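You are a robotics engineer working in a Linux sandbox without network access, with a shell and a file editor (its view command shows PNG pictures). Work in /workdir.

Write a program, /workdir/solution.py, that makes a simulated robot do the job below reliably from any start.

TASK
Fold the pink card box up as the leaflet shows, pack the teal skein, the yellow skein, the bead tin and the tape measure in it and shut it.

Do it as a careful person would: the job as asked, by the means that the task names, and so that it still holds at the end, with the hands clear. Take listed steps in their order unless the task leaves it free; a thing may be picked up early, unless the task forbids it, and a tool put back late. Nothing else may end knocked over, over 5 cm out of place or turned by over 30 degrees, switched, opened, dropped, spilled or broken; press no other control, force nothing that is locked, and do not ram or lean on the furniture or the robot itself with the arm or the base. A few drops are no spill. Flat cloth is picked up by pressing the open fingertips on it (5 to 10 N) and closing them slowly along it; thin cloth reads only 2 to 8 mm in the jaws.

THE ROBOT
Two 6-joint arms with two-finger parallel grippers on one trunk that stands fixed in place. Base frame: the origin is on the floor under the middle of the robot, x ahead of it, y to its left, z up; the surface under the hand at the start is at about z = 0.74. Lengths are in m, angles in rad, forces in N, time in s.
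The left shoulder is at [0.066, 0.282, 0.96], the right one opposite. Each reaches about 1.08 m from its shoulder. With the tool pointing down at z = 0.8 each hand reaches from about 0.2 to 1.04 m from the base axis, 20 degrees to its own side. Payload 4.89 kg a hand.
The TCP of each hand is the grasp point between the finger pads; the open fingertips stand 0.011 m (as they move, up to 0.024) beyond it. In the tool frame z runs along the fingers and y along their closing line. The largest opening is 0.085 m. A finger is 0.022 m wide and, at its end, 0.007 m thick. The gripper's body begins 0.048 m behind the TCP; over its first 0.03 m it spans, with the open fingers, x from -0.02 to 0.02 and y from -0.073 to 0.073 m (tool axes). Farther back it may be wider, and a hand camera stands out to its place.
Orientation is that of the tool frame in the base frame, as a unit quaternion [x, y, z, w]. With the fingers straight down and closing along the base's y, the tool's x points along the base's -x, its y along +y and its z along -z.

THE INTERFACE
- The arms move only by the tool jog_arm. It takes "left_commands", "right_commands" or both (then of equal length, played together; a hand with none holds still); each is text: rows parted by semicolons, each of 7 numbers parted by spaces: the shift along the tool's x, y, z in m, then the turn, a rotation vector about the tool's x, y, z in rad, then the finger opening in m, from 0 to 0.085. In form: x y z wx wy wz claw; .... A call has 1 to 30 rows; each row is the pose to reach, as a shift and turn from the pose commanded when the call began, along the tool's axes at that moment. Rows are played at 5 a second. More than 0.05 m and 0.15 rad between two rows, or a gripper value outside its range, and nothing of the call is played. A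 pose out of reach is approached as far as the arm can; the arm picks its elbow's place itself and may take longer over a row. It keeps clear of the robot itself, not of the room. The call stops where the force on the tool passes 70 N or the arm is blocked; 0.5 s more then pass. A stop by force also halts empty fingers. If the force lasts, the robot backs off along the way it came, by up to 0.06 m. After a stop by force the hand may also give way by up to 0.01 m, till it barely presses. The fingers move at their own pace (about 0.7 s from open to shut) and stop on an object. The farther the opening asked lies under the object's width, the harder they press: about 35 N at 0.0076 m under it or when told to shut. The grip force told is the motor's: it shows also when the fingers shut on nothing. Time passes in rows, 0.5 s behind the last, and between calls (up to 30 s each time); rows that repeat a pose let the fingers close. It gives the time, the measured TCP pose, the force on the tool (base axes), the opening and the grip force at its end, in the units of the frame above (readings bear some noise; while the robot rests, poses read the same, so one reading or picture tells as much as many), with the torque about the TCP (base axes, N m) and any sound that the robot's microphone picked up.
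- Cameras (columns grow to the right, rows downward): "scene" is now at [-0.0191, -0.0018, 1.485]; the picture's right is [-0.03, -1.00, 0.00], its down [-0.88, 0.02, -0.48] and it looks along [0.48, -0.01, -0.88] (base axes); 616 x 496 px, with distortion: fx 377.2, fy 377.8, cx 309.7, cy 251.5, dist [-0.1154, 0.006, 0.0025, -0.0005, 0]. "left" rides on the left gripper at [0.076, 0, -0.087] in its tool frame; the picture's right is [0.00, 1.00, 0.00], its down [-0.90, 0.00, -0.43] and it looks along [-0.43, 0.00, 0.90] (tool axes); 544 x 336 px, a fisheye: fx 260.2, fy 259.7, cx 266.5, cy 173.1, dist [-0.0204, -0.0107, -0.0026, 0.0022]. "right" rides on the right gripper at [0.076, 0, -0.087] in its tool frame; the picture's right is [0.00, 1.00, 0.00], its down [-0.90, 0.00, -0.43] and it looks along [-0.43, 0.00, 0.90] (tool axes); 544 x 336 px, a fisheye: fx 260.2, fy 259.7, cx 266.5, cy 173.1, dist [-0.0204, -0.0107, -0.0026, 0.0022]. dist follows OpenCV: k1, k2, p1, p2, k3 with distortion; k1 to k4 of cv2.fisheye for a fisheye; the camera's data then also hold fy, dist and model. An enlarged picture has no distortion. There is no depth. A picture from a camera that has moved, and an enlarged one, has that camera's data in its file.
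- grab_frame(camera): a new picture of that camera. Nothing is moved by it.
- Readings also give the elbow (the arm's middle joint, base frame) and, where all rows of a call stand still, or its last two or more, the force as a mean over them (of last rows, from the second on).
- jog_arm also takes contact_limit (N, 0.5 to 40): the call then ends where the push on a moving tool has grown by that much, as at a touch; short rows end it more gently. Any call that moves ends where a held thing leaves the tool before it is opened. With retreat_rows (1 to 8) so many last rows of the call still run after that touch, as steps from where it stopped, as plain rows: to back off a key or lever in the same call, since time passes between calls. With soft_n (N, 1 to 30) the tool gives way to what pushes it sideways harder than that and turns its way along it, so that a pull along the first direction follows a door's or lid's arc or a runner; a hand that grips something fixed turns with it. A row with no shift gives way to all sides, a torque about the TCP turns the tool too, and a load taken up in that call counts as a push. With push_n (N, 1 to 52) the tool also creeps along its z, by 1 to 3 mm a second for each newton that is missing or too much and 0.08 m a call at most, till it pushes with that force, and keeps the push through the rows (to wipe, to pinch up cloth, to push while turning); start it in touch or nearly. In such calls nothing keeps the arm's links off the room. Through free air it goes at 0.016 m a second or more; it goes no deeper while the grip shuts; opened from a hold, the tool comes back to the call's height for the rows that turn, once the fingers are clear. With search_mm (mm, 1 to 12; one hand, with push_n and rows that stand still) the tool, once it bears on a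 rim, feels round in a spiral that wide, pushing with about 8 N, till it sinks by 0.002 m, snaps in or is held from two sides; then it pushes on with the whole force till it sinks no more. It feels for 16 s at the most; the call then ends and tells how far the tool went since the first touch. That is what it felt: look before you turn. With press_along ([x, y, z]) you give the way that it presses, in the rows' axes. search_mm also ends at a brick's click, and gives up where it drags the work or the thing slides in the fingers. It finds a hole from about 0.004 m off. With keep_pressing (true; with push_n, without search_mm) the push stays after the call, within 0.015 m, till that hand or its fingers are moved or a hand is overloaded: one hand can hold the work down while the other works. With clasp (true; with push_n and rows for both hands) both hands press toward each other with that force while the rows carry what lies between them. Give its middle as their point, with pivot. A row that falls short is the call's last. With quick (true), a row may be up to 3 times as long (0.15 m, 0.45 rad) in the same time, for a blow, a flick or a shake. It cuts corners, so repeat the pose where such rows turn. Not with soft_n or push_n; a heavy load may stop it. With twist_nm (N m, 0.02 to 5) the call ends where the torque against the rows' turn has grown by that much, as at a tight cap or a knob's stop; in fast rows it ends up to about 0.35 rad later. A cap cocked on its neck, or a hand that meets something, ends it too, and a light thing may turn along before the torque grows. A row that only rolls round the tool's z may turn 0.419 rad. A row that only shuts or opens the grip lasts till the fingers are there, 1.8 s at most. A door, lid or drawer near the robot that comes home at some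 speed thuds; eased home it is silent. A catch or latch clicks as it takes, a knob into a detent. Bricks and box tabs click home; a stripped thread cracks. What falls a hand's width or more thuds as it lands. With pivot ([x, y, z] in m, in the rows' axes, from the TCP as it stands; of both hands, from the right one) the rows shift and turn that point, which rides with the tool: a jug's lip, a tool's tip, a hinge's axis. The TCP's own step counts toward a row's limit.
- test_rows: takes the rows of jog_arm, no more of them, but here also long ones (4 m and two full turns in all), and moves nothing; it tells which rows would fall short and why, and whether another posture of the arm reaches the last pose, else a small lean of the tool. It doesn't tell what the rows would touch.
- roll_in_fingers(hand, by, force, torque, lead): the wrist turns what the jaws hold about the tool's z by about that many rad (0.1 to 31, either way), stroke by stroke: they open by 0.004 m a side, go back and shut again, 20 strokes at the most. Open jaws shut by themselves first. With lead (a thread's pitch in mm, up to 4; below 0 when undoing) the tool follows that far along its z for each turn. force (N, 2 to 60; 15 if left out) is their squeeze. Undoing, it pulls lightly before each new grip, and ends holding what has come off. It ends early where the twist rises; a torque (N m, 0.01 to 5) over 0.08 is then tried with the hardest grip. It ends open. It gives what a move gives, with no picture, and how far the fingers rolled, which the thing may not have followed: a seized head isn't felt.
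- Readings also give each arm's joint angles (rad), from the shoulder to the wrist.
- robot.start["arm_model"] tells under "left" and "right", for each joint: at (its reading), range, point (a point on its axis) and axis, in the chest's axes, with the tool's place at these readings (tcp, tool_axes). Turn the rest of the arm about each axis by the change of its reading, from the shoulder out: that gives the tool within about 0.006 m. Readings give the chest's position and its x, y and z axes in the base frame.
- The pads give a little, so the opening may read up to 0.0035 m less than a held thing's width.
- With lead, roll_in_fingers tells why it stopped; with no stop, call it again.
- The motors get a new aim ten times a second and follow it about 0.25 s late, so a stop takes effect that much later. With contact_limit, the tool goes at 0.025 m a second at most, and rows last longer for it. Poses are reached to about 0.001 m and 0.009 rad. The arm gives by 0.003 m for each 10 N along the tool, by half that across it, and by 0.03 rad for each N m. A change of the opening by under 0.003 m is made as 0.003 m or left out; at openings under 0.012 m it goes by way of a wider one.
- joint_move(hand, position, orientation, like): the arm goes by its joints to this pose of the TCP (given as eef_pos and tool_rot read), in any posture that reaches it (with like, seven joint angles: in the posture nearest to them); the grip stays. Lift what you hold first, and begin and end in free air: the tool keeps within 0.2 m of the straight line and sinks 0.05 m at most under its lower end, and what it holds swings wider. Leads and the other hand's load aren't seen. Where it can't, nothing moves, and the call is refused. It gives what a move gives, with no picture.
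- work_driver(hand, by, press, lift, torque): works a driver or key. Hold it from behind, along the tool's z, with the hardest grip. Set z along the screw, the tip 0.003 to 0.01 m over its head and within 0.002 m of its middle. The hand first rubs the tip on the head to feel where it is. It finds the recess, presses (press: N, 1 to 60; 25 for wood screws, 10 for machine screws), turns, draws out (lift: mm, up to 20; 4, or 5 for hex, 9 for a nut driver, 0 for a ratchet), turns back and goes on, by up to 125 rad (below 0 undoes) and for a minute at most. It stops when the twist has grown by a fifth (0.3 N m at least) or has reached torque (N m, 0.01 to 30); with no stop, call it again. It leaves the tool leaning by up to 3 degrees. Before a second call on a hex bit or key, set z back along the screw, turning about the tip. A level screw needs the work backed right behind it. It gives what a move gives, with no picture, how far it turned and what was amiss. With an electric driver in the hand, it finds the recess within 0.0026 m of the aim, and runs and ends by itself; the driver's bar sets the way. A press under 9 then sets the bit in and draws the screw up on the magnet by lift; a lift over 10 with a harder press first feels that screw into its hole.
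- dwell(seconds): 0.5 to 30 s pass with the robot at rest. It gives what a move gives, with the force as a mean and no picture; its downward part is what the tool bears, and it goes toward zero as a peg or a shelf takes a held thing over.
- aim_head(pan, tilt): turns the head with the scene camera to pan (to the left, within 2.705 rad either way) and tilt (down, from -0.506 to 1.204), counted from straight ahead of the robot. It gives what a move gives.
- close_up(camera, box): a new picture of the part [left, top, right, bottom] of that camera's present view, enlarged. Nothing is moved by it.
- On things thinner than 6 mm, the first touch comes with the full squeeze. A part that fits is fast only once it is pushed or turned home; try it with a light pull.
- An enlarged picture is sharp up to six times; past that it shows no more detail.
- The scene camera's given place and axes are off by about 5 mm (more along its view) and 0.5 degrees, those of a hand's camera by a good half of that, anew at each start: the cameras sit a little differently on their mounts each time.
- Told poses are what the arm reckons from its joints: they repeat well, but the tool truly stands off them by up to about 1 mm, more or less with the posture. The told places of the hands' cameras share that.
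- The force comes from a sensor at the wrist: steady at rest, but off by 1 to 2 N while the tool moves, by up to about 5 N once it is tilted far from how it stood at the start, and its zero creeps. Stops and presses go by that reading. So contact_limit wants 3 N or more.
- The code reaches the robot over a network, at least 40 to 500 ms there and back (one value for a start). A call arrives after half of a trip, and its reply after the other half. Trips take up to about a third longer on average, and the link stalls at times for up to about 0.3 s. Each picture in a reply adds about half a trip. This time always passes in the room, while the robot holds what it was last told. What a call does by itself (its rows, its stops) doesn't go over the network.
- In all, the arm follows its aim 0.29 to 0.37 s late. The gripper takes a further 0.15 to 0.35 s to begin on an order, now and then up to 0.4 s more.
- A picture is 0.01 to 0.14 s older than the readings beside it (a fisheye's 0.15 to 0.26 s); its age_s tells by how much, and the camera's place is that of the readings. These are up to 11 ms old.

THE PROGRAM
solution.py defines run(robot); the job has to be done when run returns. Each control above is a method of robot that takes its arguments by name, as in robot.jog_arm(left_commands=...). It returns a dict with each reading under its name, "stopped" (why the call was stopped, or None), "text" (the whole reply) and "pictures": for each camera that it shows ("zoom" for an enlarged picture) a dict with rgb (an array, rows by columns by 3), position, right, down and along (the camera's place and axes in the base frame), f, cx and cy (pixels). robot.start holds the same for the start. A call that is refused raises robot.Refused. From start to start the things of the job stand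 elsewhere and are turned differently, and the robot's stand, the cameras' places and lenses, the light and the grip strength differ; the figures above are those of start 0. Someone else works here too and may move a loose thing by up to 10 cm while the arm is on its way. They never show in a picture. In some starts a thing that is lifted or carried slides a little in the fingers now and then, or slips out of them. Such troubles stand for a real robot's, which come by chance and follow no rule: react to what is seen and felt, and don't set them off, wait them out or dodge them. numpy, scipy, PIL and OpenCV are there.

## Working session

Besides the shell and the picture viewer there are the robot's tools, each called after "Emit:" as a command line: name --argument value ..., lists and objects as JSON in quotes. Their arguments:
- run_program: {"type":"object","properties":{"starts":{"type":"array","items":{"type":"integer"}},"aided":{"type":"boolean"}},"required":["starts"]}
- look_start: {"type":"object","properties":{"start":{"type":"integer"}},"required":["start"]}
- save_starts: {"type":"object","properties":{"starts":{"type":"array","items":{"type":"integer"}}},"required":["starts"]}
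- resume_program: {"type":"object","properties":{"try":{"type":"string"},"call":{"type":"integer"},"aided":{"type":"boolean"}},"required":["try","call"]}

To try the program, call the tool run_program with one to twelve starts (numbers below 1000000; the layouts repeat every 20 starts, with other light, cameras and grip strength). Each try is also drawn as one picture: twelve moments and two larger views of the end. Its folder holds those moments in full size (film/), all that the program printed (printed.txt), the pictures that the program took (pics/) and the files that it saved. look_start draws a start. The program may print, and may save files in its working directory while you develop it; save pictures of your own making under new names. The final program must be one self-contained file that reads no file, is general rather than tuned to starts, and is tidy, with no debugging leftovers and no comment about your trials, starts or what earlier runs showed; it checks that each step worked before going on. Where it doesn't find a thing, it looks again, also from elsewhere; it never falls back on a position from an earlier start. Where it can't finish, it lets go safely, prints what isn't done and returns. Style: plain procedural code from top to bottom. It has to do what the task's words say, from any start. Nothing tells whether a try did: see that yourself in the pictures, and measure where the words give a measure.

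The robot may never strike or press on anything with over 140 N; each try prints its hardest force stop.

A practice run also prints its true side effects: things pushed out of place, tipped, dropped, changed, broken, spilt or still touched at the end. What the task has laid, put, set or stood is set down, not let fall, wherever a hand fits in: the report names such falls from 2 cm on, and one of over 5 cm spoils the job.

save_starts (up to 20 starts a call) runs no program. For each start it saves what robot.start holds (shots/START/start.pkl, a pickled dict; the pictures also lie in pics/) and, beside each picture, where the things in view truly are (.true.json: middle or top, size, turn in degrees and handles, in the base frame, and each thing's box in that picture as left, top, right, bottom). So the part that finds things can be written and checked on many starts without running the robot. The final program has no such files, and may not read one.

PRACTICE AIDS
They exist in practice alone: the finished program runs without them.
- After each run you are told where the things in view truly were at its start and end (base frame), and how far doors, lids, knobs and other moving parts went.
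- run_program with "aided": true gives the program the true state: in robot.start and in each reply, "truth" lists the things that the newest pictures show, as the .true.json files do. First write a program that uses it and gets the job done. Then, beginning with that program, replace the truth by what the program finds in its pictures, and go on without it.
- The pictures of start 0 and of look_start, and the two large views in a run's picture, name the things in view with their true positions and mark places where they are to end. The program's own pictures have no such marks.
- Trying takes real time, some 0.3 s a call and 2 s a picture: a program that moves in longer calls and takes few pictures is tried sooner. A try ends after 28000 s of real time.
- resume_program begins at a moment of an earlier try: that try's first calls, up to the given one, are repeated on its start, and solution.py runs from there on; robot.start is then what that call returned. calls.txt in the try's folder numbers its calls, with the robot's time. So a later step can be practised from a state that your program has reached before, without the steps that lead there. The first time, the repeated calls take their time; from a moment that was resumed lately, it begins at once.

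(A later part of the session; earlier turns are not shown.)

```bash
cd /workdir && cat src/p5_fold.py
```

```text
# ---------------------------------------------------------------- finding and sliding the box

def hand_on(side):
    """The hand toward which this side of the box (-1 or 1) faces."""
    return "left" if box_frame()[1][1, 0] * side > 0 else "right"


def nearer_side():
    """The side of the box whose hand has the shorter reach to its far end."""
    return 1 if (hand_on(1) == "left") == (in_world([0, 300, 0])[1] > 0) else -1


def approach(goals):
    """Hover over the poses that goals() gives, look at the box once more, and go down to them."""
    travel({hand: raised(pose, hover()) for hand, pose in goals().items()}, hover())
    look()
    if move({hand: [raised(pose, hover()), pose] for hand, pose in goals().items()}, step=12, contact_limit=8):
        raise Failed("a hand met something on its way down")
    check_arrival(goals())
    S["tare"].update({hand: np.array(S["reading"][hand + "_ft_force"]) for hand in goals()})


def find_box(turn):
    park(*HANDS)
    view = scene_view()
    search_box(view, turn)
    chart_table(view)


def survey():
    """Find the flat box, feel the table's height on it and learn the cameras' errors from it."""
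    FIT.update(dict.fromkeys(CAMERA_ERRORS, 0.0))
    find_box(180)
    middle, views, hand = in_world([0, 45, 0]), [], hand_on(nearer_side())
    travel({hand: world_pose(in_world([0, 0, 25]), -UP, heading(180))}, hover())
    if not move({hand: [shifted(S["aim"][hand], -45 * UP)]}, step=2, contact_limit=4):
        raise Failed("the table is not where it should be")
    FIT["z"] = tip_of(measured(hand))[2] - 2 * HALF_CARD
    for hand in sorted(HANDS, key=hand.__ne__):
        for azimuth, aside, height in ((90, 40, 200), (180, -70, 130), (180, 130, 130), (270, 40, 170)):
            tip = np.array([min(middle[0], 680), middle[1] - aside * SIGN[hand], FIT["z"] + height])
            travel({hand: world_pose(tip, -UP, heading(azimuth), 85)}, 120)
            views.append(hand_view(hand, middle))
        park(hand)
    views.append(scene_view(box_corners()))
    refine(views, POSE + list(CAMERA_ERRORS), (10, 5, 2.5, 1.2), CAMERA_ERRORS)
    S["views"] = views  #DEV
    check_match(views)
    chart_table(scene_view())


def side_pinch(fit, side, way, opening):
    """The jaws over a raised side wall, the camera toward the lid (way 1) or the front."""
    return panel_pose(fit, SIDE[side] + " side", (105 * side, 12, 0), (-side, 0, 0), (0, way, 0), opening)


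def slide(path):
    """Pinch a side wall and draw the box over the table, as far along the path as one grip reaches."""
    fits = [FIT] + [{**FIT, **dict(zip(POSE, pose))} for pose in path]

    def extent(grip):
        hand, poses = grip[0], [side_pinch(fit, *grip[1:], 0) for fit in fits]
        angles = np.unwrap([wrist_angle(hand, pose) for pose in poses], period=360)
        reaches = np.array([np.linalg.norm((pose[0] - 242 * pose[1][:, 2])[:2] - arm_foot(hand)) for pose in poses])
        return np.cumprod((abs(angles) < WRIST_RANGE - 8) & (reaches < REACH)).sum(), -reaches.max() - abs(angles).max()

    hand, side, way = max(((hand, side, way) for hand in HANDS for side in SIDE for way in (-1, 1)
                           if FIT[SIDE[side] + " side"] > 50), key=extent)
    fits = fits[:max(1, extent((hand, side, way))[0])]
    approach(lambda: {hand: side_pinch(FIT, side, way, 36)})
    move({hand: [opened(S["aim"][hand], 0)] * 6})
    if not 1 < measured(hand)[2] < 8:
        raise Failed("the jaws did not close on the side wall")
    move({hand: [shifted(side_pinch(fit, side, way, 0), UP) for fit in fits]}, step=12, turn=5, carrying=True)
    FIT.update({key: fits[-1][key] for key in POSE})
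    move({hand: [side_pinch(FIT, side, way, 0)] * 2 + [side_pinch(FIT, side, way, 36)] * 5})
    rise(hand)
    look()


def bring_to(place):
    """Slide the box to where there is room for this stage of the work."""
    if not plan_slide(place):
        return
    for _ in range(3):
        park(*HANDS)
        chart_table(scene_view())
        path = plan_slide(place)
        if path:
            slide(path)
        if not path or not plan_slide(place):
            return
    raise Failed("the box cannot be brought to a free place")


# ---------------------------------------------------------------- folding
# One hand holds the box down while the other folds. Card springs back to about 0.6 of the
# angle at which it was held, so each panel is pushed well past where it is to stay.

def holder_pose(x, y, azimuth, lean=22, opening=0, spin=0):
    return box_pose(np.array([x, y, 8 + 0.19 * lean]), leaning(lean, azimuth), heading(azimuth + spin), opening)


def hold_down(hand, wanted):
    """From a holder pose, press on the card with this force and with none sideways."""
    move({hand: [shifted(S["aim"][hand], -UP * depth) for depth in (4, 5 + wanted / STIFFNESS)]}, step=4)
    if force(hand)[2] < wanted / 2:
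        raise Failed("the holding hand found nothing to press on")
    move({hand: [shifted(S["aim"][hand], (force(hand) - UP * wanted) / STIFFNESS)]})


def lift_edge(hand, at, azimuth, length):
    """Seat the fingertips on the table, push them against a flat panel's edge and draw it up."""
    move({hand: [at(length + 6, 4.5, 5), at(length + 6, 0, 5)]}, step=4)
    floor = np.clip((force(hand)[2] - 3.5) / STIFFNESS, -3, 3)
    move({hand: [at(length + 6, floor, 5), at(length - 7.5, floor, 5)]}, step=3)
    push = force(hand) @ heading(azimuth)
    if push < 4:
        raise Failed("the fingers missed the panel's edge")
    depth = 7.5 + np.clip((17 - push) / 2.4, -4, 4)
    arc = [(length * np.cos(t) - depth * np.cos(0.6 * t), floor + 1.3 + length * np.sin(t) - depth * np.sin(0.6 * t))
           for t in np.radians(np.arange(3, 46, 3))]
    move({hand: [at(length - depth, floor, 5)] + [at(out, height, 5) for out, height in arc]}, step=4)
    move({hand: [at(length + 5, floor + 0.7 * length, 5)]}, step=8)


def behind_panel(length, angle):
    """Where (out from the crease, up) a finger that leans by 10 degrees keeps a panel at this angle."""
    cos, sin = np.cos(np.radians(angle)), np.sin(np.radians(angle))
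    along = length if angle < 80 else length - 13
    out, height = along * cos + HALF_CARD * sin, HALF_CARD + along * sin - HALF_CARD * cos
    overlap = min(13, height - 4.5) if angle < 80 else 0
    return out - 0.17 * overlap, height - overlap


def fold(panel, side, holder, crease, azimuth, length, opening, push, least, spin=0, edge=None):
    """Fold a panel up till it stays at the least angle; the hand on the side folds, the other holds."""
    hand, other, edge = hand_on(side), hand_on(-side), edge or length

    def at(out, height, lean=10):
        return edge_pose(np.array([*crease, height]) + out * heading(azimuth), azimuth, lean, opening, spin)

    if abs(wrist_angle(hand, at(edge, 0))) > WRIST_RANGE - 15:
        spin += 180
    for extra in (0, 7, 12):
        if FIT[panel] >= least:
            return
        approach(lambda: {other: holder_pose(*holder), hand: at(edge + 10, 10, 5)})
        hold_down(other, 33)
        if FIT[panel] < 15:
            lift_edge(hand, at, azimuth, edge)
        top = push + extra * (FIT[panel] >= 15)
        expect({panel: 0.56 * top})
        over = [behind_panel(length, angle) for angle in np.linspace(16, top, int(top / 7))]
        move({hand: [at(edge + 6, 4.5)] + [at(*point) for point in over]}, step=12)
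        call("dwell", seconds=4)
        back = [behind_panel(length, angle) for angle in np.linspace(top, 0.55 * top - 5, 7)]
        move({hand: [at(*point) for point in back] + [at(back[-1][0] + 22, back[-1][1])]}, step=12)
        rise(hand, other)
        look()
    if FIT[panel] < least:
        raise Failed(f"the {panel} does not stay up")


def fold_side(side):
    azimuth = 90 - 90 * side
    spin = 180 * (abs(wrist_angle(hand_on(-side), holder_pose(-30 * side, 0, azimuth + 180))) > WRIST_RANGE - 8)
    fold(SIDE[side] + " side", side, (-30 * side, 0, azimuth + 180, 22, 30, spin), (81.5 * side, 0), azimuth,
         length=48.5, opening=40, push=140, least=66)


def fold_first_side():
    """Fold the side that has more room beside it; it then serves as a handle."""
    def room(side):
        cells = [(in_world([170 * side, y, 0])[:2] - [MAP_X[0], MAP_Y[0]]) / CELL for y in (-33, 0, 33)]
        return min(ndimage.map_coordinates(S["room"], np.transpose(cells), order=1).min(),
                   in_world([170 * side, 0, 0])[0] - S["edge"]) + 10 * FIT[SIDE[side] + " side"]
    fold_side(max(SIDE, key=room))


def fold_sides():
    for side in SIDE:
        fold_side(side)


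def ear_pose(side, end, angle, gap=0):
    """The shut fingers behind the ear at this end (-1 front, 1 back) when it is folded by the angle."""
    cos, sin, wall = np.cos(np.radians(angle)), np.sin(np.radians(angle)), turned([0, side, 0], 8)
    along, normal = wall @ [-side * sin, end * cos, 0], wall @ [side * cos, end * sin, 0]
    axes = tool_axes(leaning(12, 90 * end) - [0.14 * side, 0, 0], np.array([side, 0, 0]))
    finger = np.array([(x, y, -back) for wide, thick, back in ((11, 4, 0), (11, 6, 4), (7.5, 11, 6.5))
                       for x in (-wide, wide) for y in (-thick, thick)]) @ axes.T
    tip = [81.5 * side, 58 * end, HALF_CARD] + 14 * wall[:, 2] + 38 * along
    return box_pose(tip + normal * (HALF_CARD + gap - (finger @ normal).min()), axes[:, 2], axes[:, 0])


def fold_ears(side):
    hand, other = hand_on(side), hand_on(-side)
    ears = {end: f"{SIDE[side]} {name} ear" for end, name in ((-1, "front"), (1, "back"))}
    ends = [end for end in ears if FIT[ears[end]] < 60]
    if not ends:
        return
    approach(lambda: {other: holder_pose(-30 * side, 0, 90 + 90 * side, 22, 30),
                      hand: ear_pose(side, ends[0], 0, gap=25)})
    hold_down(other, 32)
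    for end in ends:
        move({hand: [ear_pose(side, end, 0, gap=25)]})
        expect({ears[end]: 80})
        move({hand: [ear_pose(side, end, angle) for angle in np.linspace(0, 140, 16)]}, step=12)
        call("dwell", seconds=4)
        move({hand: [ear_pose(side, end, angle) for angle in np.linspace(126, 40, 7)] + [ear_pose(side, end, 0, gap=25)]},
             step=20)
    rise(hand, other)
    look()
    if min(FIT[ear] for ear in ears.values()) < 60:
        raise Failed("an ear does not stay in")


def crease_inner_wall():
    side = -nearer_side()
    fold("inner", side, (-10 * side, 15, 90 + 60 * side, 22, 30), (0, -113), 270,
         length=49.5, opening=36, push=150, least=62)


def front_holder(side):
    return 0, 33, 90, 28, 0, 20 * side


def fold_front_wall():
    side = -nearer_side()
    fold("front", side, front_holder(side), (0, -61.5), 270, length=50, opening=36, push=94, least=35, edge=56.7)


def jaws_pose(side, outer, inner):
    """The two pads' tips at these points (Y, Z) in the box's middle plane."""
    outer, inner = np.array([0, *outer]), np.array([0, *inner])
    _, y, z = inner - outer
    return box_pose((outer + inner) / 2, unit([0, z, -y]), np.array([side, 0, 0]), np.hypot(y, z))


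def on_wall_top(side, height):
    """The shut fingers over the front wall's top, near its end on this side."""
    return box_pose(np.array([58 * side, -56.5, height]), leaning(35, 90 - 90 * side), np.array([side, 0, 0]))


def lock_front_wall():
    """Stand the front wall up, roll the inner wall over the ears and press its tabs into their slots."""
    side = -nearer_side()
    hand, other = hand_on(side), hand_on(-side)

    def at_wall(angle, gap=0):
        cos, sin = np.cos(np.radians(angle)), np.sin(np.radians(angle))
        outer = np.array([-61.5 - 36 * cos - HALF_CARD * sin - gap, HALF_CARD + 36 * sin - HALF_CARD * cos])
        return jaws_pose(side, outer, outer + 60)

    approach(lambda: {other: holder_pose(*front_holder(side)), hand: at_wall(45, gap=25)})
    hold_down(other, 34)
    expect({"front": FIT["front"], "inner": FIT["inner"]})
    stand = [at_wall(angle) for angle in (45, 55, 65, 75, 85, 91)]
    roll = [jaws_pose(side, (-63, outer), inner) for outer, inner in (
        (38, (-26, 70)), (38, (-24, 56.5)), (32, (-26, 44)), (26, (-33, 30)), (19, (-44, 20)))]
    move({hand: stand}, step=10)
    move({hand: [pose for pose in roll for _ in range(3)]}, step=4, turn=2.3)
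    clicks = S["clicks"]
    if measured(hand)[2] < 30:
        travel({other: on_wall_top(-side, 68)}, 85)
        move({other: [on_wall_top(-side, 46)]}, step=3)
        call("dwell", seconds=2.5)
        for nudge in (0, 1.5, -1.5):
            move({other: [on_wall_top(-side, 60)]}, step=4)
            move({hand: [jaws_pose(side, (nudge - 63, 14), (nudge - 63 + opening, 14))
                         for opening in [13] * 5 + [9] * 6]}, step=4)
            move({other: [on_wall_top(-side, 46)]}, step=2)
            move({other: [shifted(S["aim"][other], UP * np.clip((force(other)[2] - 55) / STIFFNESS, -12, 0))]}, step=2)
            call("dwell", seconds=3)
            if S["clicks"] >= clicks + 2:
                break
        move({other: [on_wall_top(-side, 62), shifted(on_wall_top(-side, 75), (-60 * side, 0, 0))]}, step=12)
    if S["clicks"] == clicks:
        move({hand: (stand + roll)[::-1]}, step=6, turn=4)
        raise Failed("the tabs did not click into their slots")
    S["locked"] = ["front", "top", "inner", "left side", "right side", "left front ear", "right front ear"]
    FIT.update(dict.fromkeys(S["locked"], 89.7))
    S["unsure"] = []
    move({hand: [opened(S["aim"][hand], 30)] * 4})
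    rise(hand, other)
    look()


def fold_wing(side):
    azimuth = 90 - 90 * side
    fold(SIDE[side] + " wing", side, (-22 * side, 175, azimuth + 180), (77 * side, 180), azimuth,
         length=40.3, opening=18, push=163, least=90)


def fold_flap():
    side = nearer_side()
    fold("flap", side, (-25 * side, 140, 90 + 120 * side), (0, 222.4), 90,
         length=40.1, opening=36, push=105, least=48, spin=180)


def raise_back_wall():
    """Take the lid by a wing and swing it up about the back wall's crease."""
    side = nearer_side()
    hand, other = hand_on(side), hand_on(-side)

    def at(angle, opening=0):
        return panel_pose({**FIT, "back": angle}, SIDE[side] + " wing", (96 * side, 181.5, 0),
                          (-0.9 * side, -0.42, 0), (0, -1, 0), opening)

    if FIT["back"] > 25:
        return
    approach(lambda: {other: on_wall_top(-side, 61.5), hand: at(FIT["back"], 35)})
    hold_down(other, 22)
    move({hand: [at(FIT["back"])] * 6})
    if not 1 < measured(hand)[2] < 8:
        raise Failed("the jaws did not close on the wing")
    move({hand: [at(angle) for angle in np.linspace(FIT["back"], 86, 16)]}, step=12, turn=4.6)
    expect({"back": 37, "lid": 5})
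    call("dwell", seconds=3)
    move({hand: [at(angle) for angle in np.linspace(86, 54, 6)]}, step=12, turn=4.6)
    move({hand: [at(54, 35)] * 5})
    position, axes, opening = S["aim"][hand]
    move({hand: [(position - 50 * axes[:, 2], axes, opening)]})
    rise(hand, other)
    look()
    if FIT["back"] <= 25:
        raise Failed("the back wall does not stay up")
```

```bash
cd /workdir && cat src/p6_pack.py src/p7_shut.py src/p9_run.py; cat dev/mk; cat dev/hook.py
```

```text
# ---------------------------------------------------------------- packing

# name: length, width, height of its outline over the table, fingertips' height over its underside, place in the box
THINGS = {
    "teal skein": (86, 30, 17, 7, (50, 9)),
    "yellow skein": (86, 30, 17, 7, (-50, 9)),
    "bead tin": (42, 42, 26, 6, (0, 32)),
    "tape measure": (47, 47, 15, 4.5, (0, -19)),
}
PIXEL = 1.5     # of the plans in which things are sought
BOARD = 6       # the thickness of the boards on which they lie


def thing_masks(view, xs, ys, height):
    """For each thing, where its colour shows on a level plan of the view."""
    plan = from_above(view, view["rgb"], xs, ys, height)
    magenta, warm = colours(plan)
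    lit = plan.max(2) > 25
    # The tin's lid is a disc that is whiter than all round it.
    tint = 4 * np.maximum(abs(magenta + 0.03) - 0.04, 0) + 2 * np.maximum(abs(warm - 0.08) - 0.08, 0)
    white = cv2.morphologyEx(np.log(cv2.GaussianBlur(plan[..., 2], (0, 0), 0.8) + 4) - tint, cv2.MORPH_CLOSE, disc(2))
    ring = disc(27 / PIXEL) - np.pad(disc(27 / PIXEL - 1), 1)
    lids = cv2.erode(white, disc(15 / PIXEL)) - cv2.dilate(white, ring) > 0.25
    return {"teal skein": lit & (magenta + warm < -0.4) & (warm < -0.05),
            "yellow skein": lit & (warm - magenta > 0.8) & (magenta < -0.2),
            "bead tin": cv2.dilate(lids.astype("u1"), disc(17 / PIXEL)) > 0,
            "tape measure": lit & (magenta - warm > 0.3)}


def outlines(mask, name):
    """The convex outlines of the mask's patches; a skein's two ends count as one patch."""
    mask = cv2.morphologyEx(mask.astype("u1"), cv2.MORPH_OPEN, disc(2))
    labels, count = ndimage.label(cv2.dilate(mask, disc(19 / PIXEL)) if "skein" in name else mask)
    return [cv2.convexHull(np.argwhere(labels * mask == label).astype("f4")) for label in range(1, count + 1)]


def spot(view, name, xs, ys):
    """The middle and the azimuth of the patch that has the thing's colour and size, or None."""
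    length, width, height = THINGS[name][:3]
    least, found = 0.3, None
    for outline in outlines(thing_masks(view, xs, ys, height)[name], name):
        sizes = PIXEL * (np.sort(cv2.minAreaRect(outline)[1]) + 1)
        misfit, shape = abs(np.log(sizes / (width, length))).max(), cv2.moments(outline)
        if misfit < least:
            middle = np.array([xs[0], ys[0]]) + PIXEL * np.array([shape["m10"], shape["m01"]]) / shape["m00"]
            azimuth = np.degrees(np.arctan2(2 * shape["mu11"], shape["mu20"] - shape["mu02"])) / 2
            least, found = misfit, (np.array([*middle, FIT["z"]]), azimuth)
    return found


def plan_round(point):
    return [middle + np.arange(-130, 130, PIXEL) for middle in point[:2]]


def search_thing(name):
    """Look for the thing all over the table: with the head, then with the hands from several places."""
    xs, ys = np.arange(S["edge"], S["edge"] + 620, PIXEL), np.arange(S["ends"][0], S["ends"][1], PIXEL)
    for end in S["ends"][::-1 if "skein" in name else 1]:
        half = np.array([(x, y, FIT["z"]) for x in xs[[0, -1]] for y in (end, -0.15 * end)])
        found = spot(scene_view(half), name, xs, ys)
        if found:
            return found
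    for hand in HANDS:
        for ahead, aside in ((150, 300), (350, 300), (350, 80), (150, 80)):
            point = np.array([min(S["edge"] + ahead, 780), -aside * SIGN[hand], FIT["z"]])
            travel({hand: world_pose(point + 220 * UP, -UP, heading(180), 85)}, hover())
            found = spot(hand_view(hand, point), name, xs, ys)
            if found:
                break
        park(hand)
        if found:
            return found
    raise Failed(f"the {name} is nowhere to be seen")


def in_box_frame(point):
    origin, axes = box_frame()
    return axes.T @ (point - origin)


def is_packed(name, middle, azimuth):
    """Whether the thing lies near its place and clear of the wings and the flap that will come in."""
    length, width, _, _, place = THINGS[name]
    point = in_box_frame(middle)[:2]
    ends = point + np.outer([-1, 1], heading(azimuth - FIT["yaw"])[:2]) * (length - width) / 2
    return (np.linalg.norm(point - place) < 11 and abs(ends[:, 0]).max() + width / 2 < 75
            and ends[:, 1].min() - width / 2 > -48)


def over_thing(hand, name, point, height):
    """Hover over the point, and follow the thing with the hand's camera till it lies below."""
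    for _ in range(3):
        travel({hand: world_pose(point + height * UP, -UP, heading(180), 85)}, hover())
        view = hand_view(hand, point)
        found = spot(view, name, *plan_round(point))
        if not found:
            break
        if np.linalg.norm(found[0] - point) < 25:
            return view, *found
        point = found[0]
    raise Failed(f"the {name} is not where it was seen")


def choose_grip(hand, name, view, middle, azimuth):
    """The pose at the table's height in which the fingers have the most room beside the thing."""
    length, width, height = THINGS[name][:3]
    xs, ys = plan_round(middle)
    masks = thing_masks(view, xs, ys, height)
    clutter = np.any([mask for other, mask in masks.items() if other != name], 0).astype("f4")
    walls = (np.array([in_world([x, y, 0])[:2] for x, y in PANELS["base"][3]]) - (xs[0], ys[0])) / PIXEL
    cv2.polylines(clutter, [np.round(walls[:, ::-1]).astype("i4")], True, 1, 10)

    def mean_on(image, direction, radii, sideways):
        points = [middle + radius * heading(direction) + aside * heading(direction + 90)
                  for radius in radii for aside in sideways]
        return ndimage.map_coordinates(image, ((np.array(points)[:, :2] - (xs[0], ys[0])) / PIXEL).T, order=1).mean()

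    cameras = azimuth + np.arange(0, 360, 180 if length > width else 15)
    if name == "tape measure":      # its tab is to point into a corner of its place
        pale = from_above(view, view["rgb"].min(2), xs, ys, height)
        tab = max(range(0, 360, 5), key=lambda direction: mean_on(pale, direction, (26, 28), [0])
                  - mean_on(pale, direction, (26, 28), (-6, 6)))
        cameras = tab + np.arange(45, 360, 90)
    # Near the table's ends the hand leans inward, so that the forearm stays over the table.
    inward = np.clip((230 - abs(S["ends"] - middle[1]).min()) / 4, 0, 22) * -np.sign(middle[1])

    def pose(camera):
        return world_pose(middle, leaning(inward * heading(camera)[1], camera), heading(camera), width + 16)

    def cost(camera):
        crowding = sum(mean_on(clutter, camera + way, width / 2 + np.arange(3, 24, 3), range(-12, 13, 3))
                       for way in (-90, 90))
        wrist = abs(wrist_angle(hand, pose(camera)))
        return 600 * crowding + wrist + 1000 * (wrist > WRIST_RANGE - 8) - 8 * abs(inward * heading(camera)[1])

    return pose(min(cameras, key=cost))


def with_opening(pose, opening):
    """The pose with another opening and the fingertips where they were."""
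    return tip_of(pose) - pose[1][:, 2] * tip_depth(opening), pose[1], opening


def pick_up(hand, name, grip):
    """Feel the surface beside the thing with the open fingertips, and take hold of it."""
    _, width, _, above, _ = THINGS[name]
    travel({hand: shifted(grip, 38 * UP)}, 80)
    if not move({hand: [shifted(grip, -5 * UP)]}, step=3, contact_limit=4):
        raise Failed(f"there is no surface under the {name}")
    lowest = tip_of(measured(hand))[2] - 11 * abs(grip[1][2, 0]) - FIT["z"]
    if lowest > BOARD + 4:
        raise Failed(f"a finger came down on something beside the {name}")
    grip = with_opening(shifted(S["aim"][hand], above * UP), width)
    move({hand: [opened(grip, width + 16)] * 2 + [opened(grip, width - 9)] * 6})
    if not width - 6 < measured(hand)[2] < width + 9:
        raise Failed(f"the jaws did not close on the {name}")
    S["held"] = (hand, S["aim"][hand])


def still_held(hand):
    return measured(hand)[2] > S["aim"][hand][2] + 2.5


def set_down(hand, pose, highest):
    """Lower what the hand holds till it stands, no more than highest above the pose, and let it go."""
    touched = move({hand: [shifted(pose, 12 * UP), shifted(pose, -6 * UP)]}, step=3, carrying=True, contact_limit=5)
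    if not touched or S["aim"][hand][0][2] > pose[0][2] + highest:
        raise Failed("the thing in the hand did not come down where it should")
    move({hand: [opened(S["aim"][hand], measured(hand)[2] + 5)] * 5})
    S["held"] = None
    rise(hand)


def put_back():
    hand, pose = S["held"]
    if still_held(hand):
        travel({hand: shifted(pose, 30 * UP)}, 72, carrying=True)
        set_down(hand, pose, 30)
    S["held"] = None


def pack(name):
    """Carry the thing low over the side wall to its place, set it down and see that it lies there."""
    _, width, _, above, place = THINGS[name]
    middle, azimuth = search_thing(name)
    if is_packed(name, middle, azimuth):
        return
    side = 1 if in_box_frame(middle)[0] > 0 else -1
    hand, outside = hand_on(side), abs(in_box_frame(middle)[0]) > 150
    pick_up(hand, name, choose_grip(hand, name, *over_thing(hand, name, middle, 90 if outside else hover())))
    _, axes, opening = S["aim"][hand]
    lean = np.degrees(np.arcsin(axes[2, 0]))

    def at(x, height):
        tip = np.array([x, place[1], height + above + 11 * abs(axes[2, 0])])
        return opened(box_pose(tip, leaning(-lean, 270), heading(270), width), opening)

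    if outside:
        travel({hand: at(150 * side, 38)}, 38 + above, carrying=True)
    travel({hand: at(place[0], 64)}, 64 + above, carrying=True)
    look()
    if not still_held(hand):
        raise Failed(f"the {name} has slipped out of the fingers")
    move({hand: [at(place[0], 64), at(place[0], 40)]}, step=6, carrying=True)
    set_down(hand, at(place[0], 2 * HALF_CARD), 13)
    point = in_world([*place, 0])
    found = spot(hand_view(hand, point), name, *plan_round(point))
    park(hand)
    if not (found and is_packed(name, *found)):
        raise Failed(f"the {name} does not lie in its place")


# ---------------------------------------------------------------- shutting
# The swing is the sum of the back wall's and the lid's angles: 180 when the box is shut.

def along(angle):
    return np.array([0, np.cos(np.radians(angle)), np.sin(np.radians(angle))])


def on_lid(swing, distance):
    """The point in the lid's middle plane so far from its crease."""
    return np.array([0, 61.5, HALF_CARD]) + 47.8 * along(min(swing, 90)) + distance * along(swing)


def shut_lid():
    """Swing the lid over, pin it at its crease while the flap is tucked in, and press it home."""
    side = nearer_side()
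    hand, other = hand_on(side), hand_on(-side)

    def behind_lid(swing, gap=0, distance=None):
        lean = np.clip(166 - swing, -6, 20)
        if swing < 70:
            point = on_lid(swing, 113.1) + HALF_CARD * along(swing - 90) + 16 * leaning(lean, 90) + (0, gap, 0)
        else:
            point = (on_lid(swing, distance or np.interp(swing, (70, 100), (97, 78)))
                     + (HALF_CARD + gap) * along(swing - 90))
        return edge_pose(point + (8 * side, 0, 0), 90, lean, spin=-20 * side)

    def pinning(swing, depth):
        return shifted(behind_lid(swing, distance=18), -depth * UP)

    def on_flap(swing, flap, gap=0):
        point = on_lid(swing, 113.1) + 25 * along(swing + flap) + (HALF_CARD + gap) * along(swing + flap - 90)
        return edge_pose(point - (12 * side, 0, 0), 270, np.interp(swing + flap, (195, 260), (14, 25)))

    def on_wall():
        return box_pose(np.array([-35 * side, -58, 63]), leaning(45, 270 - 20 * side), heading(270 - 20 * side))

    start = FIT["back"] + FIT["lid"]
    approach(lambda: {other: on_wall(), hand: behind_lid(start, gap=22)})
    hold_down(other, 11)
    expect({"back": 54, "lid": 40})
    move({hand: [behind_lid(swing) for swing in np.linspace(start + 3, 140, 24)]}, step=12)
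    clear = shifted(S["aim"][other], (0, -45, 14))
    move({other: [shifted(S["aim"][other], (0, -4, 8)), clear, raised(clear, 140), on_flap(140, 56, gap=18)]}, step=20)
    move({other: [on_flap(140, 56), on_flap(142, 62)]}, step=6)
    move({hand: [behind_lid(140, gap=12), pinning(141, -12)]}, step=20)
    move({hand: [pinning(141, 3)]}, step=4)
    depth = 3 + np.clip((7 - force(hand)[2]) / STIFFNESS, -4, 6)
    tuck = ((143, 72), (145, 84), (148, 96), (152, 104), (155, 105), (159, 105), (163, 105))
    move({other: [on_flap(*angles) for angles in tuck], hand: [pinning(swing, depth) for swing, _ in tuck]}, step=4)
    move({other: [shifted(S["aim"][other], offset) for offset in ((0, -20, 4), (-80 * side, -80, 40))]}, step=20)
    move({hand: [pinning(swing, depth + 2) for swing in np.linspace(163, 181, 6)]}, step=3)
    call("dwell", seconds=4)
    move({hand: [pinning(181, -12)]}, step=3)
    expect({"back": 90, "lid": 90, "flap": 88})
    move({hand: [pinning(181, -110)]}, step=20)
    look()
    if FIT["back"] + FIT["lid"] < 172:
        raise Failed("the lid does not stay shut")


# ---------------------------------------------------------------- the job

JOB = [
    ("finding the box", None, survey, ()),
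    ("folding up one side", None, fold_first_side, ()),
    ("folding up the other side", "tray", fold_sides, ()),
    ("folding in the left ears", "tray", fold_ears, (-1,)),
    ("folding in the right ears", "tray", fold_ears, (1,)),
    ("creasing the inner wall", "tray", crease_inner_wall, ()),
    ("folding up the front wall", "tray", fold_front_wall, ()),
    ("locking the front wall", "tray", lock_front_wall, ()),
    ("creasing the left wing", "lid", fold_wing, (-1,)),
    ("creasing the right wing", "lid", fold_wing, (1,)),
    ("creasing the flap", "lid", fold_flap, ()),
    ("folding up the back wall", "shut", raise_back_wall, ()),
    *((f"packing the {name}", "shut", pack, (name,)) for name in THINGS),
    ("shutting the lid", "shut", shut_lid, ()),
]


def begin(robot):
    S.update(robot=robot, reading=robot.start, first=robot.start["pictures"], clicks=0, place=None,
             locked=[], unsure=[], held=None)
    S["aim"] = {hand: measured(hand) for hand in HANDS}
    S["tare"] = {hand: np.zeros(3) for hand in HANDS}
    FIT.update(dict.fromkeys([*PANELS, *CAMERA_ERRORS, *POSE], 0.0), x=550.0, z=740.0)


def let_go():
    """Put back what a hand holds, open the fingers a little, draw them back and park the hands."""
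    take_stock(HANDS)
    if S["held"]:
        put_back()
    S["aim"] = {hand: measured(hand) for hand in HANDS}
    loose = {hand: opened(pose, min(85, pose[2] + 12)) for hand, pose in S["aim"].items()}
    move({hand: [pose] * 4 + [(pose[0] - 30 * pose[1][:, 2], *pose[1:])] for hand, pose in loose.items()}, step=10)
    park(*HANDS)


def attempt(what, place, step, arguments):
    """Do one step of the job, with a new look at everything after each failure; True if it got done."""
    for failures in range(4):
        try:
            if failures:
                S["place"] = None
                let_go()
                if step is not survey:
                    find_box(60)
                    look()
            if place and place != S["place"]:
                bring_to(place)
                S["place"] = place
            step(*arguments)
            return True
        except (Failed, S["robot"].Refused) as trouble:
            print(f"While {what}: {trouble}")
    return False


def run(robot):
    begin(robot)
    for done, job in enumerate(JOB):
        if not attempt(*job):
            print("Not done:", "; ".join(what for what, *_ in JOB[done:]))
            break
    attempt("clearing the hands away", None, let_go, ())
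#!/usr/bin/env python3
"""dev/mk [final] [to=N] [from=RUNDIR:N] [extra hook names]"""
import sys,glob,os,base64,zlib,pickle,py_compile
os.chdir('/workdir'); src=''.join(open(f).read() for f in sorted(glob.glob('src/p*.py')))
args=sys.argv[1:]
if 'final' in args: src=''.join(l for l in src.splitlines(True) if '#DEV' not in l)
else:
    src+=open('dev/hook.py').read()
    for a in args:
        if a.startswith('to='): src+=f'_TO={a[3:]}\n'
        elif a.startswith('from='):
            r,i=a[5:].split(':'); d=glob.glob(f'runs/{r}*')[0]; b=open(f'{d}/state{int(i):02d}.pkl','rb').read()
            src+=f'_FROM={i}\n_STATE="{base64.b64encode(zlib.compress(b)).decode()}"\n'; print('resume',d,'call',pickle.loads(b)[2])
        else: src+=open(f'dev/{a}.py').read()
open('solution.py','w').write(src); py_compile.compile('solution.py',doraise=True)


# ======== DEV HOOK
import pickle as _pk, time as _tm, base64 as _b64, zlib as _zl
_D={'n':globals().get('_N0',0),'T':{},'k':0}
_call=call
_NAMES={'front':'front wall','top':'wall top','inner':'inner wall','back':'back wall','flap':'lid flap','left wing':'left lid wing','right wing':'right lid wing'}
def _f(v): return '('+' '.join(f'{x:.1f}' for x in v)+')'
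def _tip(h): o,B=box_frame(); return B.T@(tip_of(measured(h))-o)
def call(name,**kw):
    r=_call(name,**kw); _D['n']+=1
    for t in r.get('truth') or []: _D['T'][t['name'].replace('pink card box ','')]=t
    if name!='close_up':
        import sys; fr=sys._getframe(1)
        while fr.f_code.co_name in('move','travel'): fr=fr.f_back
        snd=[l for l in r['text'].splitlines() if 'heard' in l]
        line=f"{_D['n']} {fr.f_code.co_name}:{fr.f_lineno} "+' | '.join(f"{h[0]}{_f(_tip(h))} F{_f(force(h))} w{measured(h)[2]:.0f}" for h in HANDS)+f" g{hand_gap([measured(h) for h in HANDS]):.0f} {(r['stopped'] or '')[:70]} {snd or ''}"
        with open('trace.txt','a') as f: f.write(line+'\n')
        if snd: print('   ',_D['n'],snd)
    return r
def _short(p): return ''.join(w[0] for w in p.split()) if ' ' in p else p
def _report(tag,panels=()):
    T=_D['T']; b=T.get('pink card box'); line=f"{_D['n']} {tag} {_f([FIT[k] for k in POSE])}"
    if b: line+=' err'+_f([FIT['x']-1000*b['centre'][0],FIT['y']-1000*b['centre'][1],wrapped(FIT['yaw']-b['yaw'])])
    for p in panels:
        t=T.get(_NAMES.get(p,p)); line+=f" {_short(p)} {FIT[p]:.0f}"+(f"/{t['now']:.0f}" if t else '')
    with open('trace.txt','a') as f: f.write(line+'\n')
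    return line
def _dump(tag):
    V=S.get('views',[]); _pk.dump((dict(FIT),[{k:v[k] for k in('camera','rgb','f','centre','position','axes','mount','scale')} for v in V],dict(_D['T'])),open(f"look{_D['n']:03d}.pkl",'wb'))
_look=look
def look():
    folded=list(S['unsure']); S['match']=[0]
    try: _look()
    finally:
        _dump('look'); _report('look'+_f(S['match']),[p for p in PANELS if FIT[p]>3 or p in folded])
        if folded: _report('   ',folded)
_plan=plan_slide
def plan_slide(place):
    S['debug']=None; path=_plan(place)
    if path and 0: print('    plan',place,len(path),_f(path[-1]),_f(S['debug']))
    return path
_attempt=attempt
def attempt(*job):
    if job not in JOB: return _attempt(*job)
    i=JOB.index(job)
    if i<globals().get('_FROM',0) or i>=globals().get('_TO',99): return True
    _pk.dump((dict(FIT),{k:v for k,v in S.items() if k not in('robot','reading','views','first')}|{'first':{c:{**p,'rgb':p['rgb'][...,:0]} for c,p in S['first'].items()}},_D['n']),open(f'state{i:02d}.pkl','wb'))
    print(f"[{i}]{_D['n']}",end=' ')
    ok=_attempt(*job)
    if i==0: _dump('survey'); print('   ',_report('survey'),'z',round(FIT['z'],1),'edge',S['edge'])
    return ok
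_begin=begin
def begin(robot):
    if '_STATE' not in globals(): return _begin(robot)
    fit,s,n=_pk.loads(_zl.decompress(_b64.b64decode(_STATE))); FIT.update(fit); S.update(locked=[],unsure=[],held=None); S.update(s); S.update(robot=robot,reading=robot.start); _D['n']=n
    if 'left_eef_pos' not in robot.start: call('dwell',seconds=0.5)
_spot=spot
def spot(view,name,xs,ys):
    r=_spot(view,name,xs,ys)
    _pk.dump((dict(FIT),{k:view[k] for k in('camera','rgb','f','centre','position','axes','mount','scale')},name,xs,ys),open(f"spot{_D['n']:03d}.pkl",'wb'))
    with open('trace.txt','a') as f: f.write(f"{_D['n']} spot {view['camera']} {name} {r and (_f(r[0][:2]),_f(in_box_frame(r[0])[:2]),round(r[1]))}\n")
    return r
```

```bash
cd /workdir && ls runs | tail -8; cat dev/tr; for d in runs/042*; do echo $d; grep -n "lock_front_wall" $d/trace.txt | cut -c1-230; done
```

```text
040_start5
041_start0
041_start10
041_start15
041_start8
042_start0
042_start15
042_start8
#!/bin/bash
# dev/tr RUN from to
awk -v a=$2 -v b=$3 '$1>=a&&$1<=b' runs/$1*/trace.txt | grep -v "^[0-9]*     (" | sed -E 's/ front 90.*rbe [0-9]*\/?[0-9]*//; s/\.[0-9]([ )])/\1/g; s/ \| /|/; s/stopped in //; s/:[0-9]+ l/ l/; s/[lr]\(-?(2[4-9]|3[0-9])[0-9] -?[0-9]+ 3[12][0-9]\) F\([^)]*\) w[0-9]+/-/g' | cut -c1-${4:-170}
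runs/042_start0
128:161 lock_front_wall:881 l(0.3 -33.2 68.4) F(-1.2 -4.5 0.8) w85 | r(-0.8 33.8 6.5) F(-0.9 -0.9 32.9) w0 g99  
129:162 lock_front_wall:882 l(0.3 -47.3 31.9) F(-2.1 5.5 13.5) w29 | r(-0.9 33.9 6.5) F(-0.7 -0.6 32.8) w0 g80  
130:163 lock_front_wall:882 l(0.6 -50.6 26.4) F(-3.4 7.6 14.3) w23 | r(-0.8 33.9 6.5) F(-0.6 -1.0 33.3) w0 g80  
131:164 lock_front_wall:885 l(0.8 -52.9 21.7) F(1.4 1.3 5.8) w20 | r(0.7 31.0 84.5) F(0.5 0.1 -0.5) w0 g56  
132:165 lock_front_wall:885 l(0.2 -53.4 21.0) F(0.1 0.6 4.7) w20 | r(58.6 -56.2 67.7) F(0.0 -1.2 -2.1) w0 g74  
133:166 lock_front_wall:886 l(0.3 -53.6 20.4) F(0.6 1.1 1.7) w19 | r(58.8 -53.7 58.0) F(1.2 -3.2 5.2) w0 g79 stopped in row 8 (left hand): the held thing left the tool; the comman 
134:167 lock_front_wall:886 l(0.2 -53.9 19.3) F(0.6 -0.9 1.4) w19 | r(58.8 -54.1 55.6) F(2.6 -0.5 31.4) w0 g78  
135:168 lock_front_wall:887 l(0.2 -53.9 19.3) F(0.4 -1.1 1.4) w19 | r(58.8 -54.1 55.6) F(2.5 -0.8 31.4) w0 g78  
136:169 lock_front_wall:889 l(0.1 -53.4 19.4) F(0.3 -1.1 1.4) w19 | r(58.2 -55.9 58.9) F(-0.7 -0.1 0.7) w0 g78  
137:170 lock_front_wall:890 l(0.2 -56.8 14.2) F(0.2 1.0 1.2) w17 | r(58.4 -56.4 58.6) F(-0.1 -0.9 0.7) w0 g75 stopped in row 6 (left hand): the held thing left the tool; the comman 
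138:171 lock_front_wall:890 l(-0.0 -58.9 14.3) F(-0.1 1.2 0.6) w9 | r(58.2 -56.7 59.6) F(0.1 -1.2 -2.1) w0 g74  
139:172 lock_front_wall:892 l(-0.0 -58.8 13.6) F(0.3 3.5 0.9) w9 | r(58.2 -55.6 57.2) F(2.6 -5.4 32.1) w0 g76  ['heard: click, click']
140:173 lock_front_wall:893 l(-0.1 -59.0 13.6) F(-0.2 3.5 0.9) w10 | r(58.2 -53.5 54.1) F(2.7 -1.6 50.1) w0 g79  
141:174 lock_front_wall:894 l(0.1 -59.9 13.7) F(-1.1 0.7 0.9) w10 | r(59.1 -51.6 49.5) F(-0.6 -0.0 2.3) w0 g78 stopped (right hand): the force on the tool passed its limit at 92 N ( 
142:175 lock_front_wall:897 l(0.2 -59.6 13.8) F(-0.5 1.3 0.8) w10 | r(59.5 -52.2 55.6) F(-0.6 -1.1 -2.6) w0 g78 stopped in row 1 (left hand): the held thing left the tool; the comman 
143:176 lock_front_wall:897 l(-0.0 -58.6 13.7) F(-1.1 0.5 1.6) w10 | r(118.1 -56.4 75.0) F(-0.7 -1.0 -2.0) w0 g109  
144:177 lock_front_wall:904 l(0.0 -58.6 14.5) F(-0.7 0.7 1.7) w30 | r(118.0 -56.4 74.8) F(-0.8 -1.2 -2.0) w0 g109  
runs/042_start15
126:159 lock_front_wall:881 l(-0.3 32.2 7.4) F(-1.1 -1.7 31.7) w0 | r(0.2 -34.2 67.6) F(-1.4 -3.6 -0.5) w85 g98  
127:160 lock_front_wall:882 l(-0.2 32.3 7.4) F(-0.8 -1.0 31.3) w0 | r(0.1 -48.1 33.1) F(-1.3 1.4 13.6) w29 g80  
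128:161 lock_front_wall:882 l(-0.2 32.3 7.4) F(-0.6 -1.3 31.3) w0 | r(0.3 -50.3 29.7) F(-1.1 5.0 18.2) w25 g78  
129:162 lock_front_wall:885 l(-0.5 29.7 85.4) F(0.3 -0.2 -1.0) w0 | r(-0.1 -52.7 25.3) F(-1.3 -1.4 12.3) w20 g55  
130:163 lock_front_wall:885 l(-58.2 -56.9 68.4) F(0.0 -0.3 2.9) w0 | r(0.2 -53.4 22.1) F(-0.2 -0.7 6.9) w19 g73  
131:164 lock_front_wall:886 l(-57.8 -53.5 60.0) F(-1.0 -1.3 6.1) w0 | r(0.5 -53.8 19.8) F(-0.3 -1.8 3.6) w18 g79 stopped in row 8 (right hand): the held thing left the tool; the comma 
132:165 lock_front_wall:886 l(-57.9 -53.3 56.5) F(0.9 3.7 27.9) w0 | r(0.3 -54.4 18.8) F(-0.2 -2.0 1.9) w18 g78  
133:166 lock_front_wall:887 l(-58.1 -53.1 56.1) F(1.1 3.8 26.5) w0 | r(0.3 -54.4 18.8) F(-0.2 -2.4 1.9) w18 g78  
134:167 lock_front_wall:889 l(-58.2 -55.2 59.3) F(0.2 1.7 5.1) w0 | r(0.3 -54.0 19.0) F(-0.6 -2.6 2.9) w18 g79  
135:168 lock_front_wall:890 l(-58.5 -55.9 59.2) F(0.3 0.1 4.8) w0 | r(-0.3 -58.6 12.9) F(0.1 -1.9 1.3) w9 g74  
136:169 lock_front_wall:892 l(-58.4 -54.8 57.6) F(-3.2 -2.6 31.5) w0 | r(-0.1 -58.5 12.9) F(-0.0 1.0 1.4) w10 g75  ['heard: click, click']
137:170 lock_front_wall:893 l(-58.3 -54.5 56.4) F(-3.4 -6.3 48.3) w0 | r(-0.1 -58.5 12.9) F(0.1 2.2 1.4) w10 g76  
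138:171 lock_front_wall:894 l(-58.1 -54.4 56.1) F(-3.0 -5.6 47.7) w0 | r(-0.0 -58.8 12.9) F(0.4 1.8 1.5) w10 g76  
139:172 lock_front_wall:897 l(-118.4 -55.9 73.9) F(0.5 -0.1 2.5) w0 | r(-0.1 -58.3 13.0) F(0.2 -1.3 1.4) w10 g109  
140:173 lock_front_wall:904 l(-118.2 -56.0 73.7) F(0.9 -0.3 2.5) w0 | r(-0.1 -58.3 13.9) F(0.0 -1.1 1.5) w30 g109  
runs/042_start8
130:163 lock_front_wall:881 l(0.0 -33.5 67.7) F(0.4 -3.7 -0.3) w85 | r(-0.1 33.3 8.1) F(0.5 -0.5 33.1) w0 g98  
131:164 lock_front_wall:882 l(0.7 -48.6 31.3) F(1.1 -2.8 1.8) w27 | r(-0.3 34.1 8.9) F(0.4 -0.9 4.6) w0 g83 stopped in row 30 (left hand): the held thing left the tool; the comma 
132:165 lock_front_wall:882 l(0.4 -51.5 20.2) F(1.1 -0.1 0.2) w22 | r(-0.2 33.9 8.6) F(0.1 -0.1 4.4) w0 g82 stopped in row 7 (left hand): the held thing left the tool; the comman 
133:166 lock_front_wall:882 l(0.3 -52.1 20.1) F(1.7 2.1 1.0) w20 | r(-0.2 33.7 7.9) F(-2.1 2.0 31.5) w0 g82  
134:167 lock_front_wall:885 l(0.4 -53.1 20.3) F(1.1 -1.1 2.9) w20 | r(1.9 29.7 84.2) F(-0.0 0.3 -0.8) w0 g55  
135:168 lock_front_wall:885 l(0.3 -53.2 20.3) F(1.4 -1.4 2.8) w20 | r(58.0 -56.2 67.3) F(0.5 1.1 0.0) w0 g72  
136:169 lock_front_wall:886 l(0.2 -54.3 19.4) F(1.5 -1.7 -0.1) w18 | r(58.1 -53.5 58.4) F(-0.1 -0.6 5.9) w0 g78 stopped in row 8 (left hand): the held thing left the tool; the comman 
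137:170 lock_front_wall:886 l(0.2 -54.1 19.4) F(1.7 -3.3 -0.7) w18 | r(58.1 -52.9 56.9) F(-1.3 3.1 30.5) w0 g78  
138:171 lock_front_wall:887 l(0.2 -54.1 19.4) F(1.4 -3.6 -1.0) w18 | r(58.2 -53.0 56.9) F(-1.2 2.9 31.3) w0 g77  
139:172 lock_front_wall:889 l(0.1 -53.4 19.4) F(1.1 -3.1 0.0) w19 | r(58.4 -55.3 59.7) F(0.3 2.6 3.2) w0 g78  
140:173 lock_front_wall:890 l(0.4 -57.4 15.9) F(0.6 -1.1 3.5) w10 | r(58.4 -55.7 59.7) F(0.3 2.9 3.2) w0 g75  
141:174 lock_front_wall:892 l(0.7 -57.6 14.9) F(1.8 1.1 0.3) w10 | r(58.5 -54.9 58.1) F(-0.3 -1.4 36.1) w0 g76  ['heard: click, click']
142:175 lock_front_wall:893 l(0.8 -57.8 14.7) F(2.1 1.8 -0.2) w10 | r(58.4 -54.1 57.5) F(-0.2 -3.9 56.3) w0 g77  
143:176 lock_front_wall:894 l(0.5 -58.2 13.9) F(2.2 1.1 -0.2) w10 | r(58.4 -53.8 57.0) F(1.7 -3.5 54.1) w0 g76  
144:177 lock_front_wall:897 l(0.5 -58.2 14.1) F(1.0 -1.9 0.0) w10 | r(117.7 -56.1 73.3) F(-0.0 0.7 -0.5) w0 g108  
145:178 lock_front_wall:904 l(0.5 -58.3 14.7) F(1.0 -1.5 -0.3) w30 | r(117.7 -56.1 73.1) F(0.1 0.8 -0.5) w0 g108  
```

```bash
cd /workdir && for d in runs/042*; do echo $d; grep -E "^[0-9]+ look" $d/trace.txt | sed -E 's/ front [0-9]+\/[0-9]+ top [0-9]+\/[0-9]+ inner [0-9]+\/[0-9]+//; s/ [lr](s|fe|be) [0-9]+\/?[0-9]*//g' | tail -14 | cut -c1-170; done; cat dev/v12.py
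```

```text
runs/042_start0
303 look(0.0) (401.0 -1.6 -90.4) err(-0.0 0.4 -0.4) back 42/36 lid 15/10 flap 42/56 lw 95/92 rw 91/90
315 look(0.0) (400.8 -1.3 -90.2) err(-0.2 0.7 -0.2) back 40/36 lid 15/10 flap 42/56 lw 95/92 rw 91/90
333 look(0.0) (401.1 -4.7 -90.3) err(0.1 0.3 -0.3) back 35/35 lid 8/10 flap 34/56 lw 95/92 rw 90/90
351 look(0.0) (400.4 -2.0 -90.2) err(-0.6 -0.0 -0.2) back 37/35 lid 9/10 flap 34/56 lw 94/92 rw 91/90
369 look(0.0) (401.0 -2.2 -90.4) err(0.0 -0.2 -0.4) back 36/35 lid 9/10 flap 34/56 lw 94/92 rw 91/90
380 look(3.3) (401.9 -2.6 -90.0) err(0.9 -0.6 -0.0) back 38/35 lid 7/10 flap 25/56 lw 93/92 rw 90/90
389 look(0.0) (403.1 -0.4 -91.4) err(0.1 0.6 -0.4) back 41/35 lid 11/10 flap 26/56 lw 95/92 rw 91/90
394 look(0.0) (403.4 -0.4 -91.4) err(0.4 0.6 -0.4) back 37/35 lid 6/10 flap 18/56 lw 92/92 rw 88/90
401 look(357.7) (410.3 -150.0 -89.8) err(-0.7 -0.0 0.2) back 35/35 lid 12/10 flap 31/56 lw 93/92 rw 90/90
406 look(0.0) (410.8 -150.2 -89.4) err(-0.2 -0.2 0.6) back 37/35 lid 17/10 flap 42/56 lw 92/92 rw 92/90
411 look(0.0) (410.9 -150.0 -89.9) err(-0.1 0.0 0.1) back 33/35 lid 18/10 flap 48/56 lw 93/92 rw 91/90
419 look(0.0) (431.0 50.0 -90.2) err(0.0 0.0 -0.2) back 33/35 lid 16/10 flap 45/56 lw 93/92 rw 89/90
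424 look(0.0) (431.5 50.0 -90.2) err(0.5 0.0 -0.2) back 36/35 lid 10/10 flap 38/56 lw 93/92 rw 89/90
441 look(0.0) (426.9 49.2 -90.0) err(-0.1 -0.8 0.0) back 87/87 lid 99/93 flap 66/87 lw 93/92 rw 89/90
runs/042_start15
243 look(0.0) (546.0 108.4 -94.7) err(-0.0 -0.6 0.3) lw 92/92 rw 100/100
257 look(0.0) (543.5 106.3 -94.2) err(0.5 -0.7 -0.2) flap 59/57 lw 91/92 rw 99/100
262 look(0.0) (543.8 106.2 -94.1) err(0.8 -0.8 -0.1) flap 58/57 lw 92/92 rw 100/100
269 look(0.0) (570.8 68.9 -89.9) err(0.8 -0.1 0.1) flap 57/57 lw 91/92 rw 99/100
273 look(0.0) (570.5 69.1 -89.9) err(0.5 0.1 0.1) flap 55/57 lw 92/92 rw 99/100
287 look(0.0) (569.7 67.7 -89.9) err(0.7 -0.3 0.1) back 36/-0 lid 8/9 flap 55/57 lw 94/91 rw 99/100
300 look(0.0) (569.9 68.9 -89.7) err(0.9 0.9 0.3) back 34/35 lid 9/9 flap 55/57 lw 94/91 rw 99/100
312 look(0.0) (569.7 68.7 -90.2) err(0.7 0.7 -0.2) back 35/35 lid 9/9 flap 55/57 lw 93/91 rw 99/100
324 look(0.0) (569.8 69.0 -90.0) err(0.8 1.0 -0.0) back 35/35 lid 10/9 flap 55/57 lw 94/91 rw 99/100
342 look(0.0) (569.8 65.5 -90.0) err(0.8 -0.5 0.0) back 35/35 lid 10/9 flap 55/57 lw 94/91 rw 99/100
360 look(0.0) (570.1 67.7 -89.9) err(1.1 -1.3 0.1) back 36/35 lid 9/9 flap 55/57 lw 93/91 rw 99/100
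378 look(0.0) (569.6 68.0 -90.0) err(0.6 -1.0 0.0) back 35/35 lid 9/9 flap 55/57 lw 95/91 rw 99/100
389 look(0.0) (569.7 68.7 -90.0) err(0.7 -0.3 0.0) back 35/35 lid 9/9 flap 55/57 lw 93/91 rw 98/100
406 look(0.0) (565.0 67.7 -89.9) err(-0.0 -1.3 0.1) back 86/87 lid 92/93 flap 30/87 lw 93/91 rw 98/98
runs/042_start8
200 look(0.0) (525.8 -23.2 -91.2) err(0.8 -0.2 -0.2) lw 92/93
204 look(0.0) (525.7 -22.8 -91.1) err(0.7 0.2 -0.1) lw 92/93
218 look(0.0) (524.5 -21.0 -91.0) err(0.5 -0.0 0.0) lw 93/93 rw 95/94
222 look(0.0) (524.8 -21.0 -91.0) err(0.8 -0.0 0.0) lw 92/93 rw 93/94
236 look(0.0) (522.9 -19.4 -91.6) err(0.9 -0.4 0.4) flap 56/56 lw 93/92 rw 93/94
240 look(0.0) (522.8 -19.2 -91.6) err(0.8 -0.2 0.4) flap 55/56 lw 92/92 rw 93/94
254 look(0.0) (522.4 -18.3 -91.6) err(0.4 -0.3 -0.6) back 36/-0 lid 11/9 flap 54/56 lw 92/92 rw 92/93
276 look(0.0) (522.8 -18.3 -91.4) err(0.8 -0.3 -0.4) back 34/37 lid 11/9 flap 56/56 lw 92/92 rw 92/93
288 look(1.5) (522.0 -18.2 -91.4) err(-0.0 -0.2 -0.4) back 36/37 lid 11/9 flap 56/56 lw 93/92 rw 91/93
306 look(0.0) (521.9 -21.6 -91.4) err(-0.1 0.4 -0.4) back 36/37 lid 11/9 flap 56/56 lw 93/92 rw 92/93
324 look(0.0) (522.7 -18.5 -91.2) err(0.7 -0.5 -0.2) back 37/37 lid 10/9 flap 55/56 lw 93/92 rw 92/93
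342 look(0.0) (522.9 -18.4 -91.4) err(0.9 -0.4 -0.4) back 36/37 lid 10/9 flap 55/56 lw 92/92 rw 92/93
353 look(0.0) (522.8 -18.7 -91.2) err(0.8 -0.7 -0.2) back 36/37 lid 11/9 flap 55/56 lw 92/92 rw 93/93
370 look(0.0) (521.1 -18.9 -91.3) err(1.1 -0.9 -0.3) back 88/87 lid 92/93 flap 58/86 lw 92/92 rw 93/93
exec(open('dev/v2.py').read().rsplit('if __name__',1)[0])
ims=[]
for a in sys.argv[1:]:
    r,n=a.split(':'); d=glob.glob(f'runs/{r}*')[0]; fs=sorted(glob.glob(d+'/look*.pkl')); f=fs[-1] if n=='' else f'{d}/look{int(n):03d}.pkl'
    fit,V,T=pickle.load(open(f,'rb')); FIT.update(fit)
    for v in V:
        sort_colours(v,v['position']+UP*v['f']/v['scale']); box=drawn(v,FIT)>0.5
        bare=cv2.erode((box&v['table']).astype('u1'),disc(3*v['scale']))
        if v['camera']!='scene' and bare.sum()/v['scale']**2<60: continue
        im=v['rgb'].copy(); im[bare>0]=(0,0,255); im[cv2.Canny(box.astype('u1')*255,50,100)>0]=(255,255,0)
        cv2.putText(im,f"{a} {bare.sum()/v['scale']**2:.0f}",(5,25),0,0.8,(255,255,255),2); ims.append(im)
sheet(ims,4,380)
```

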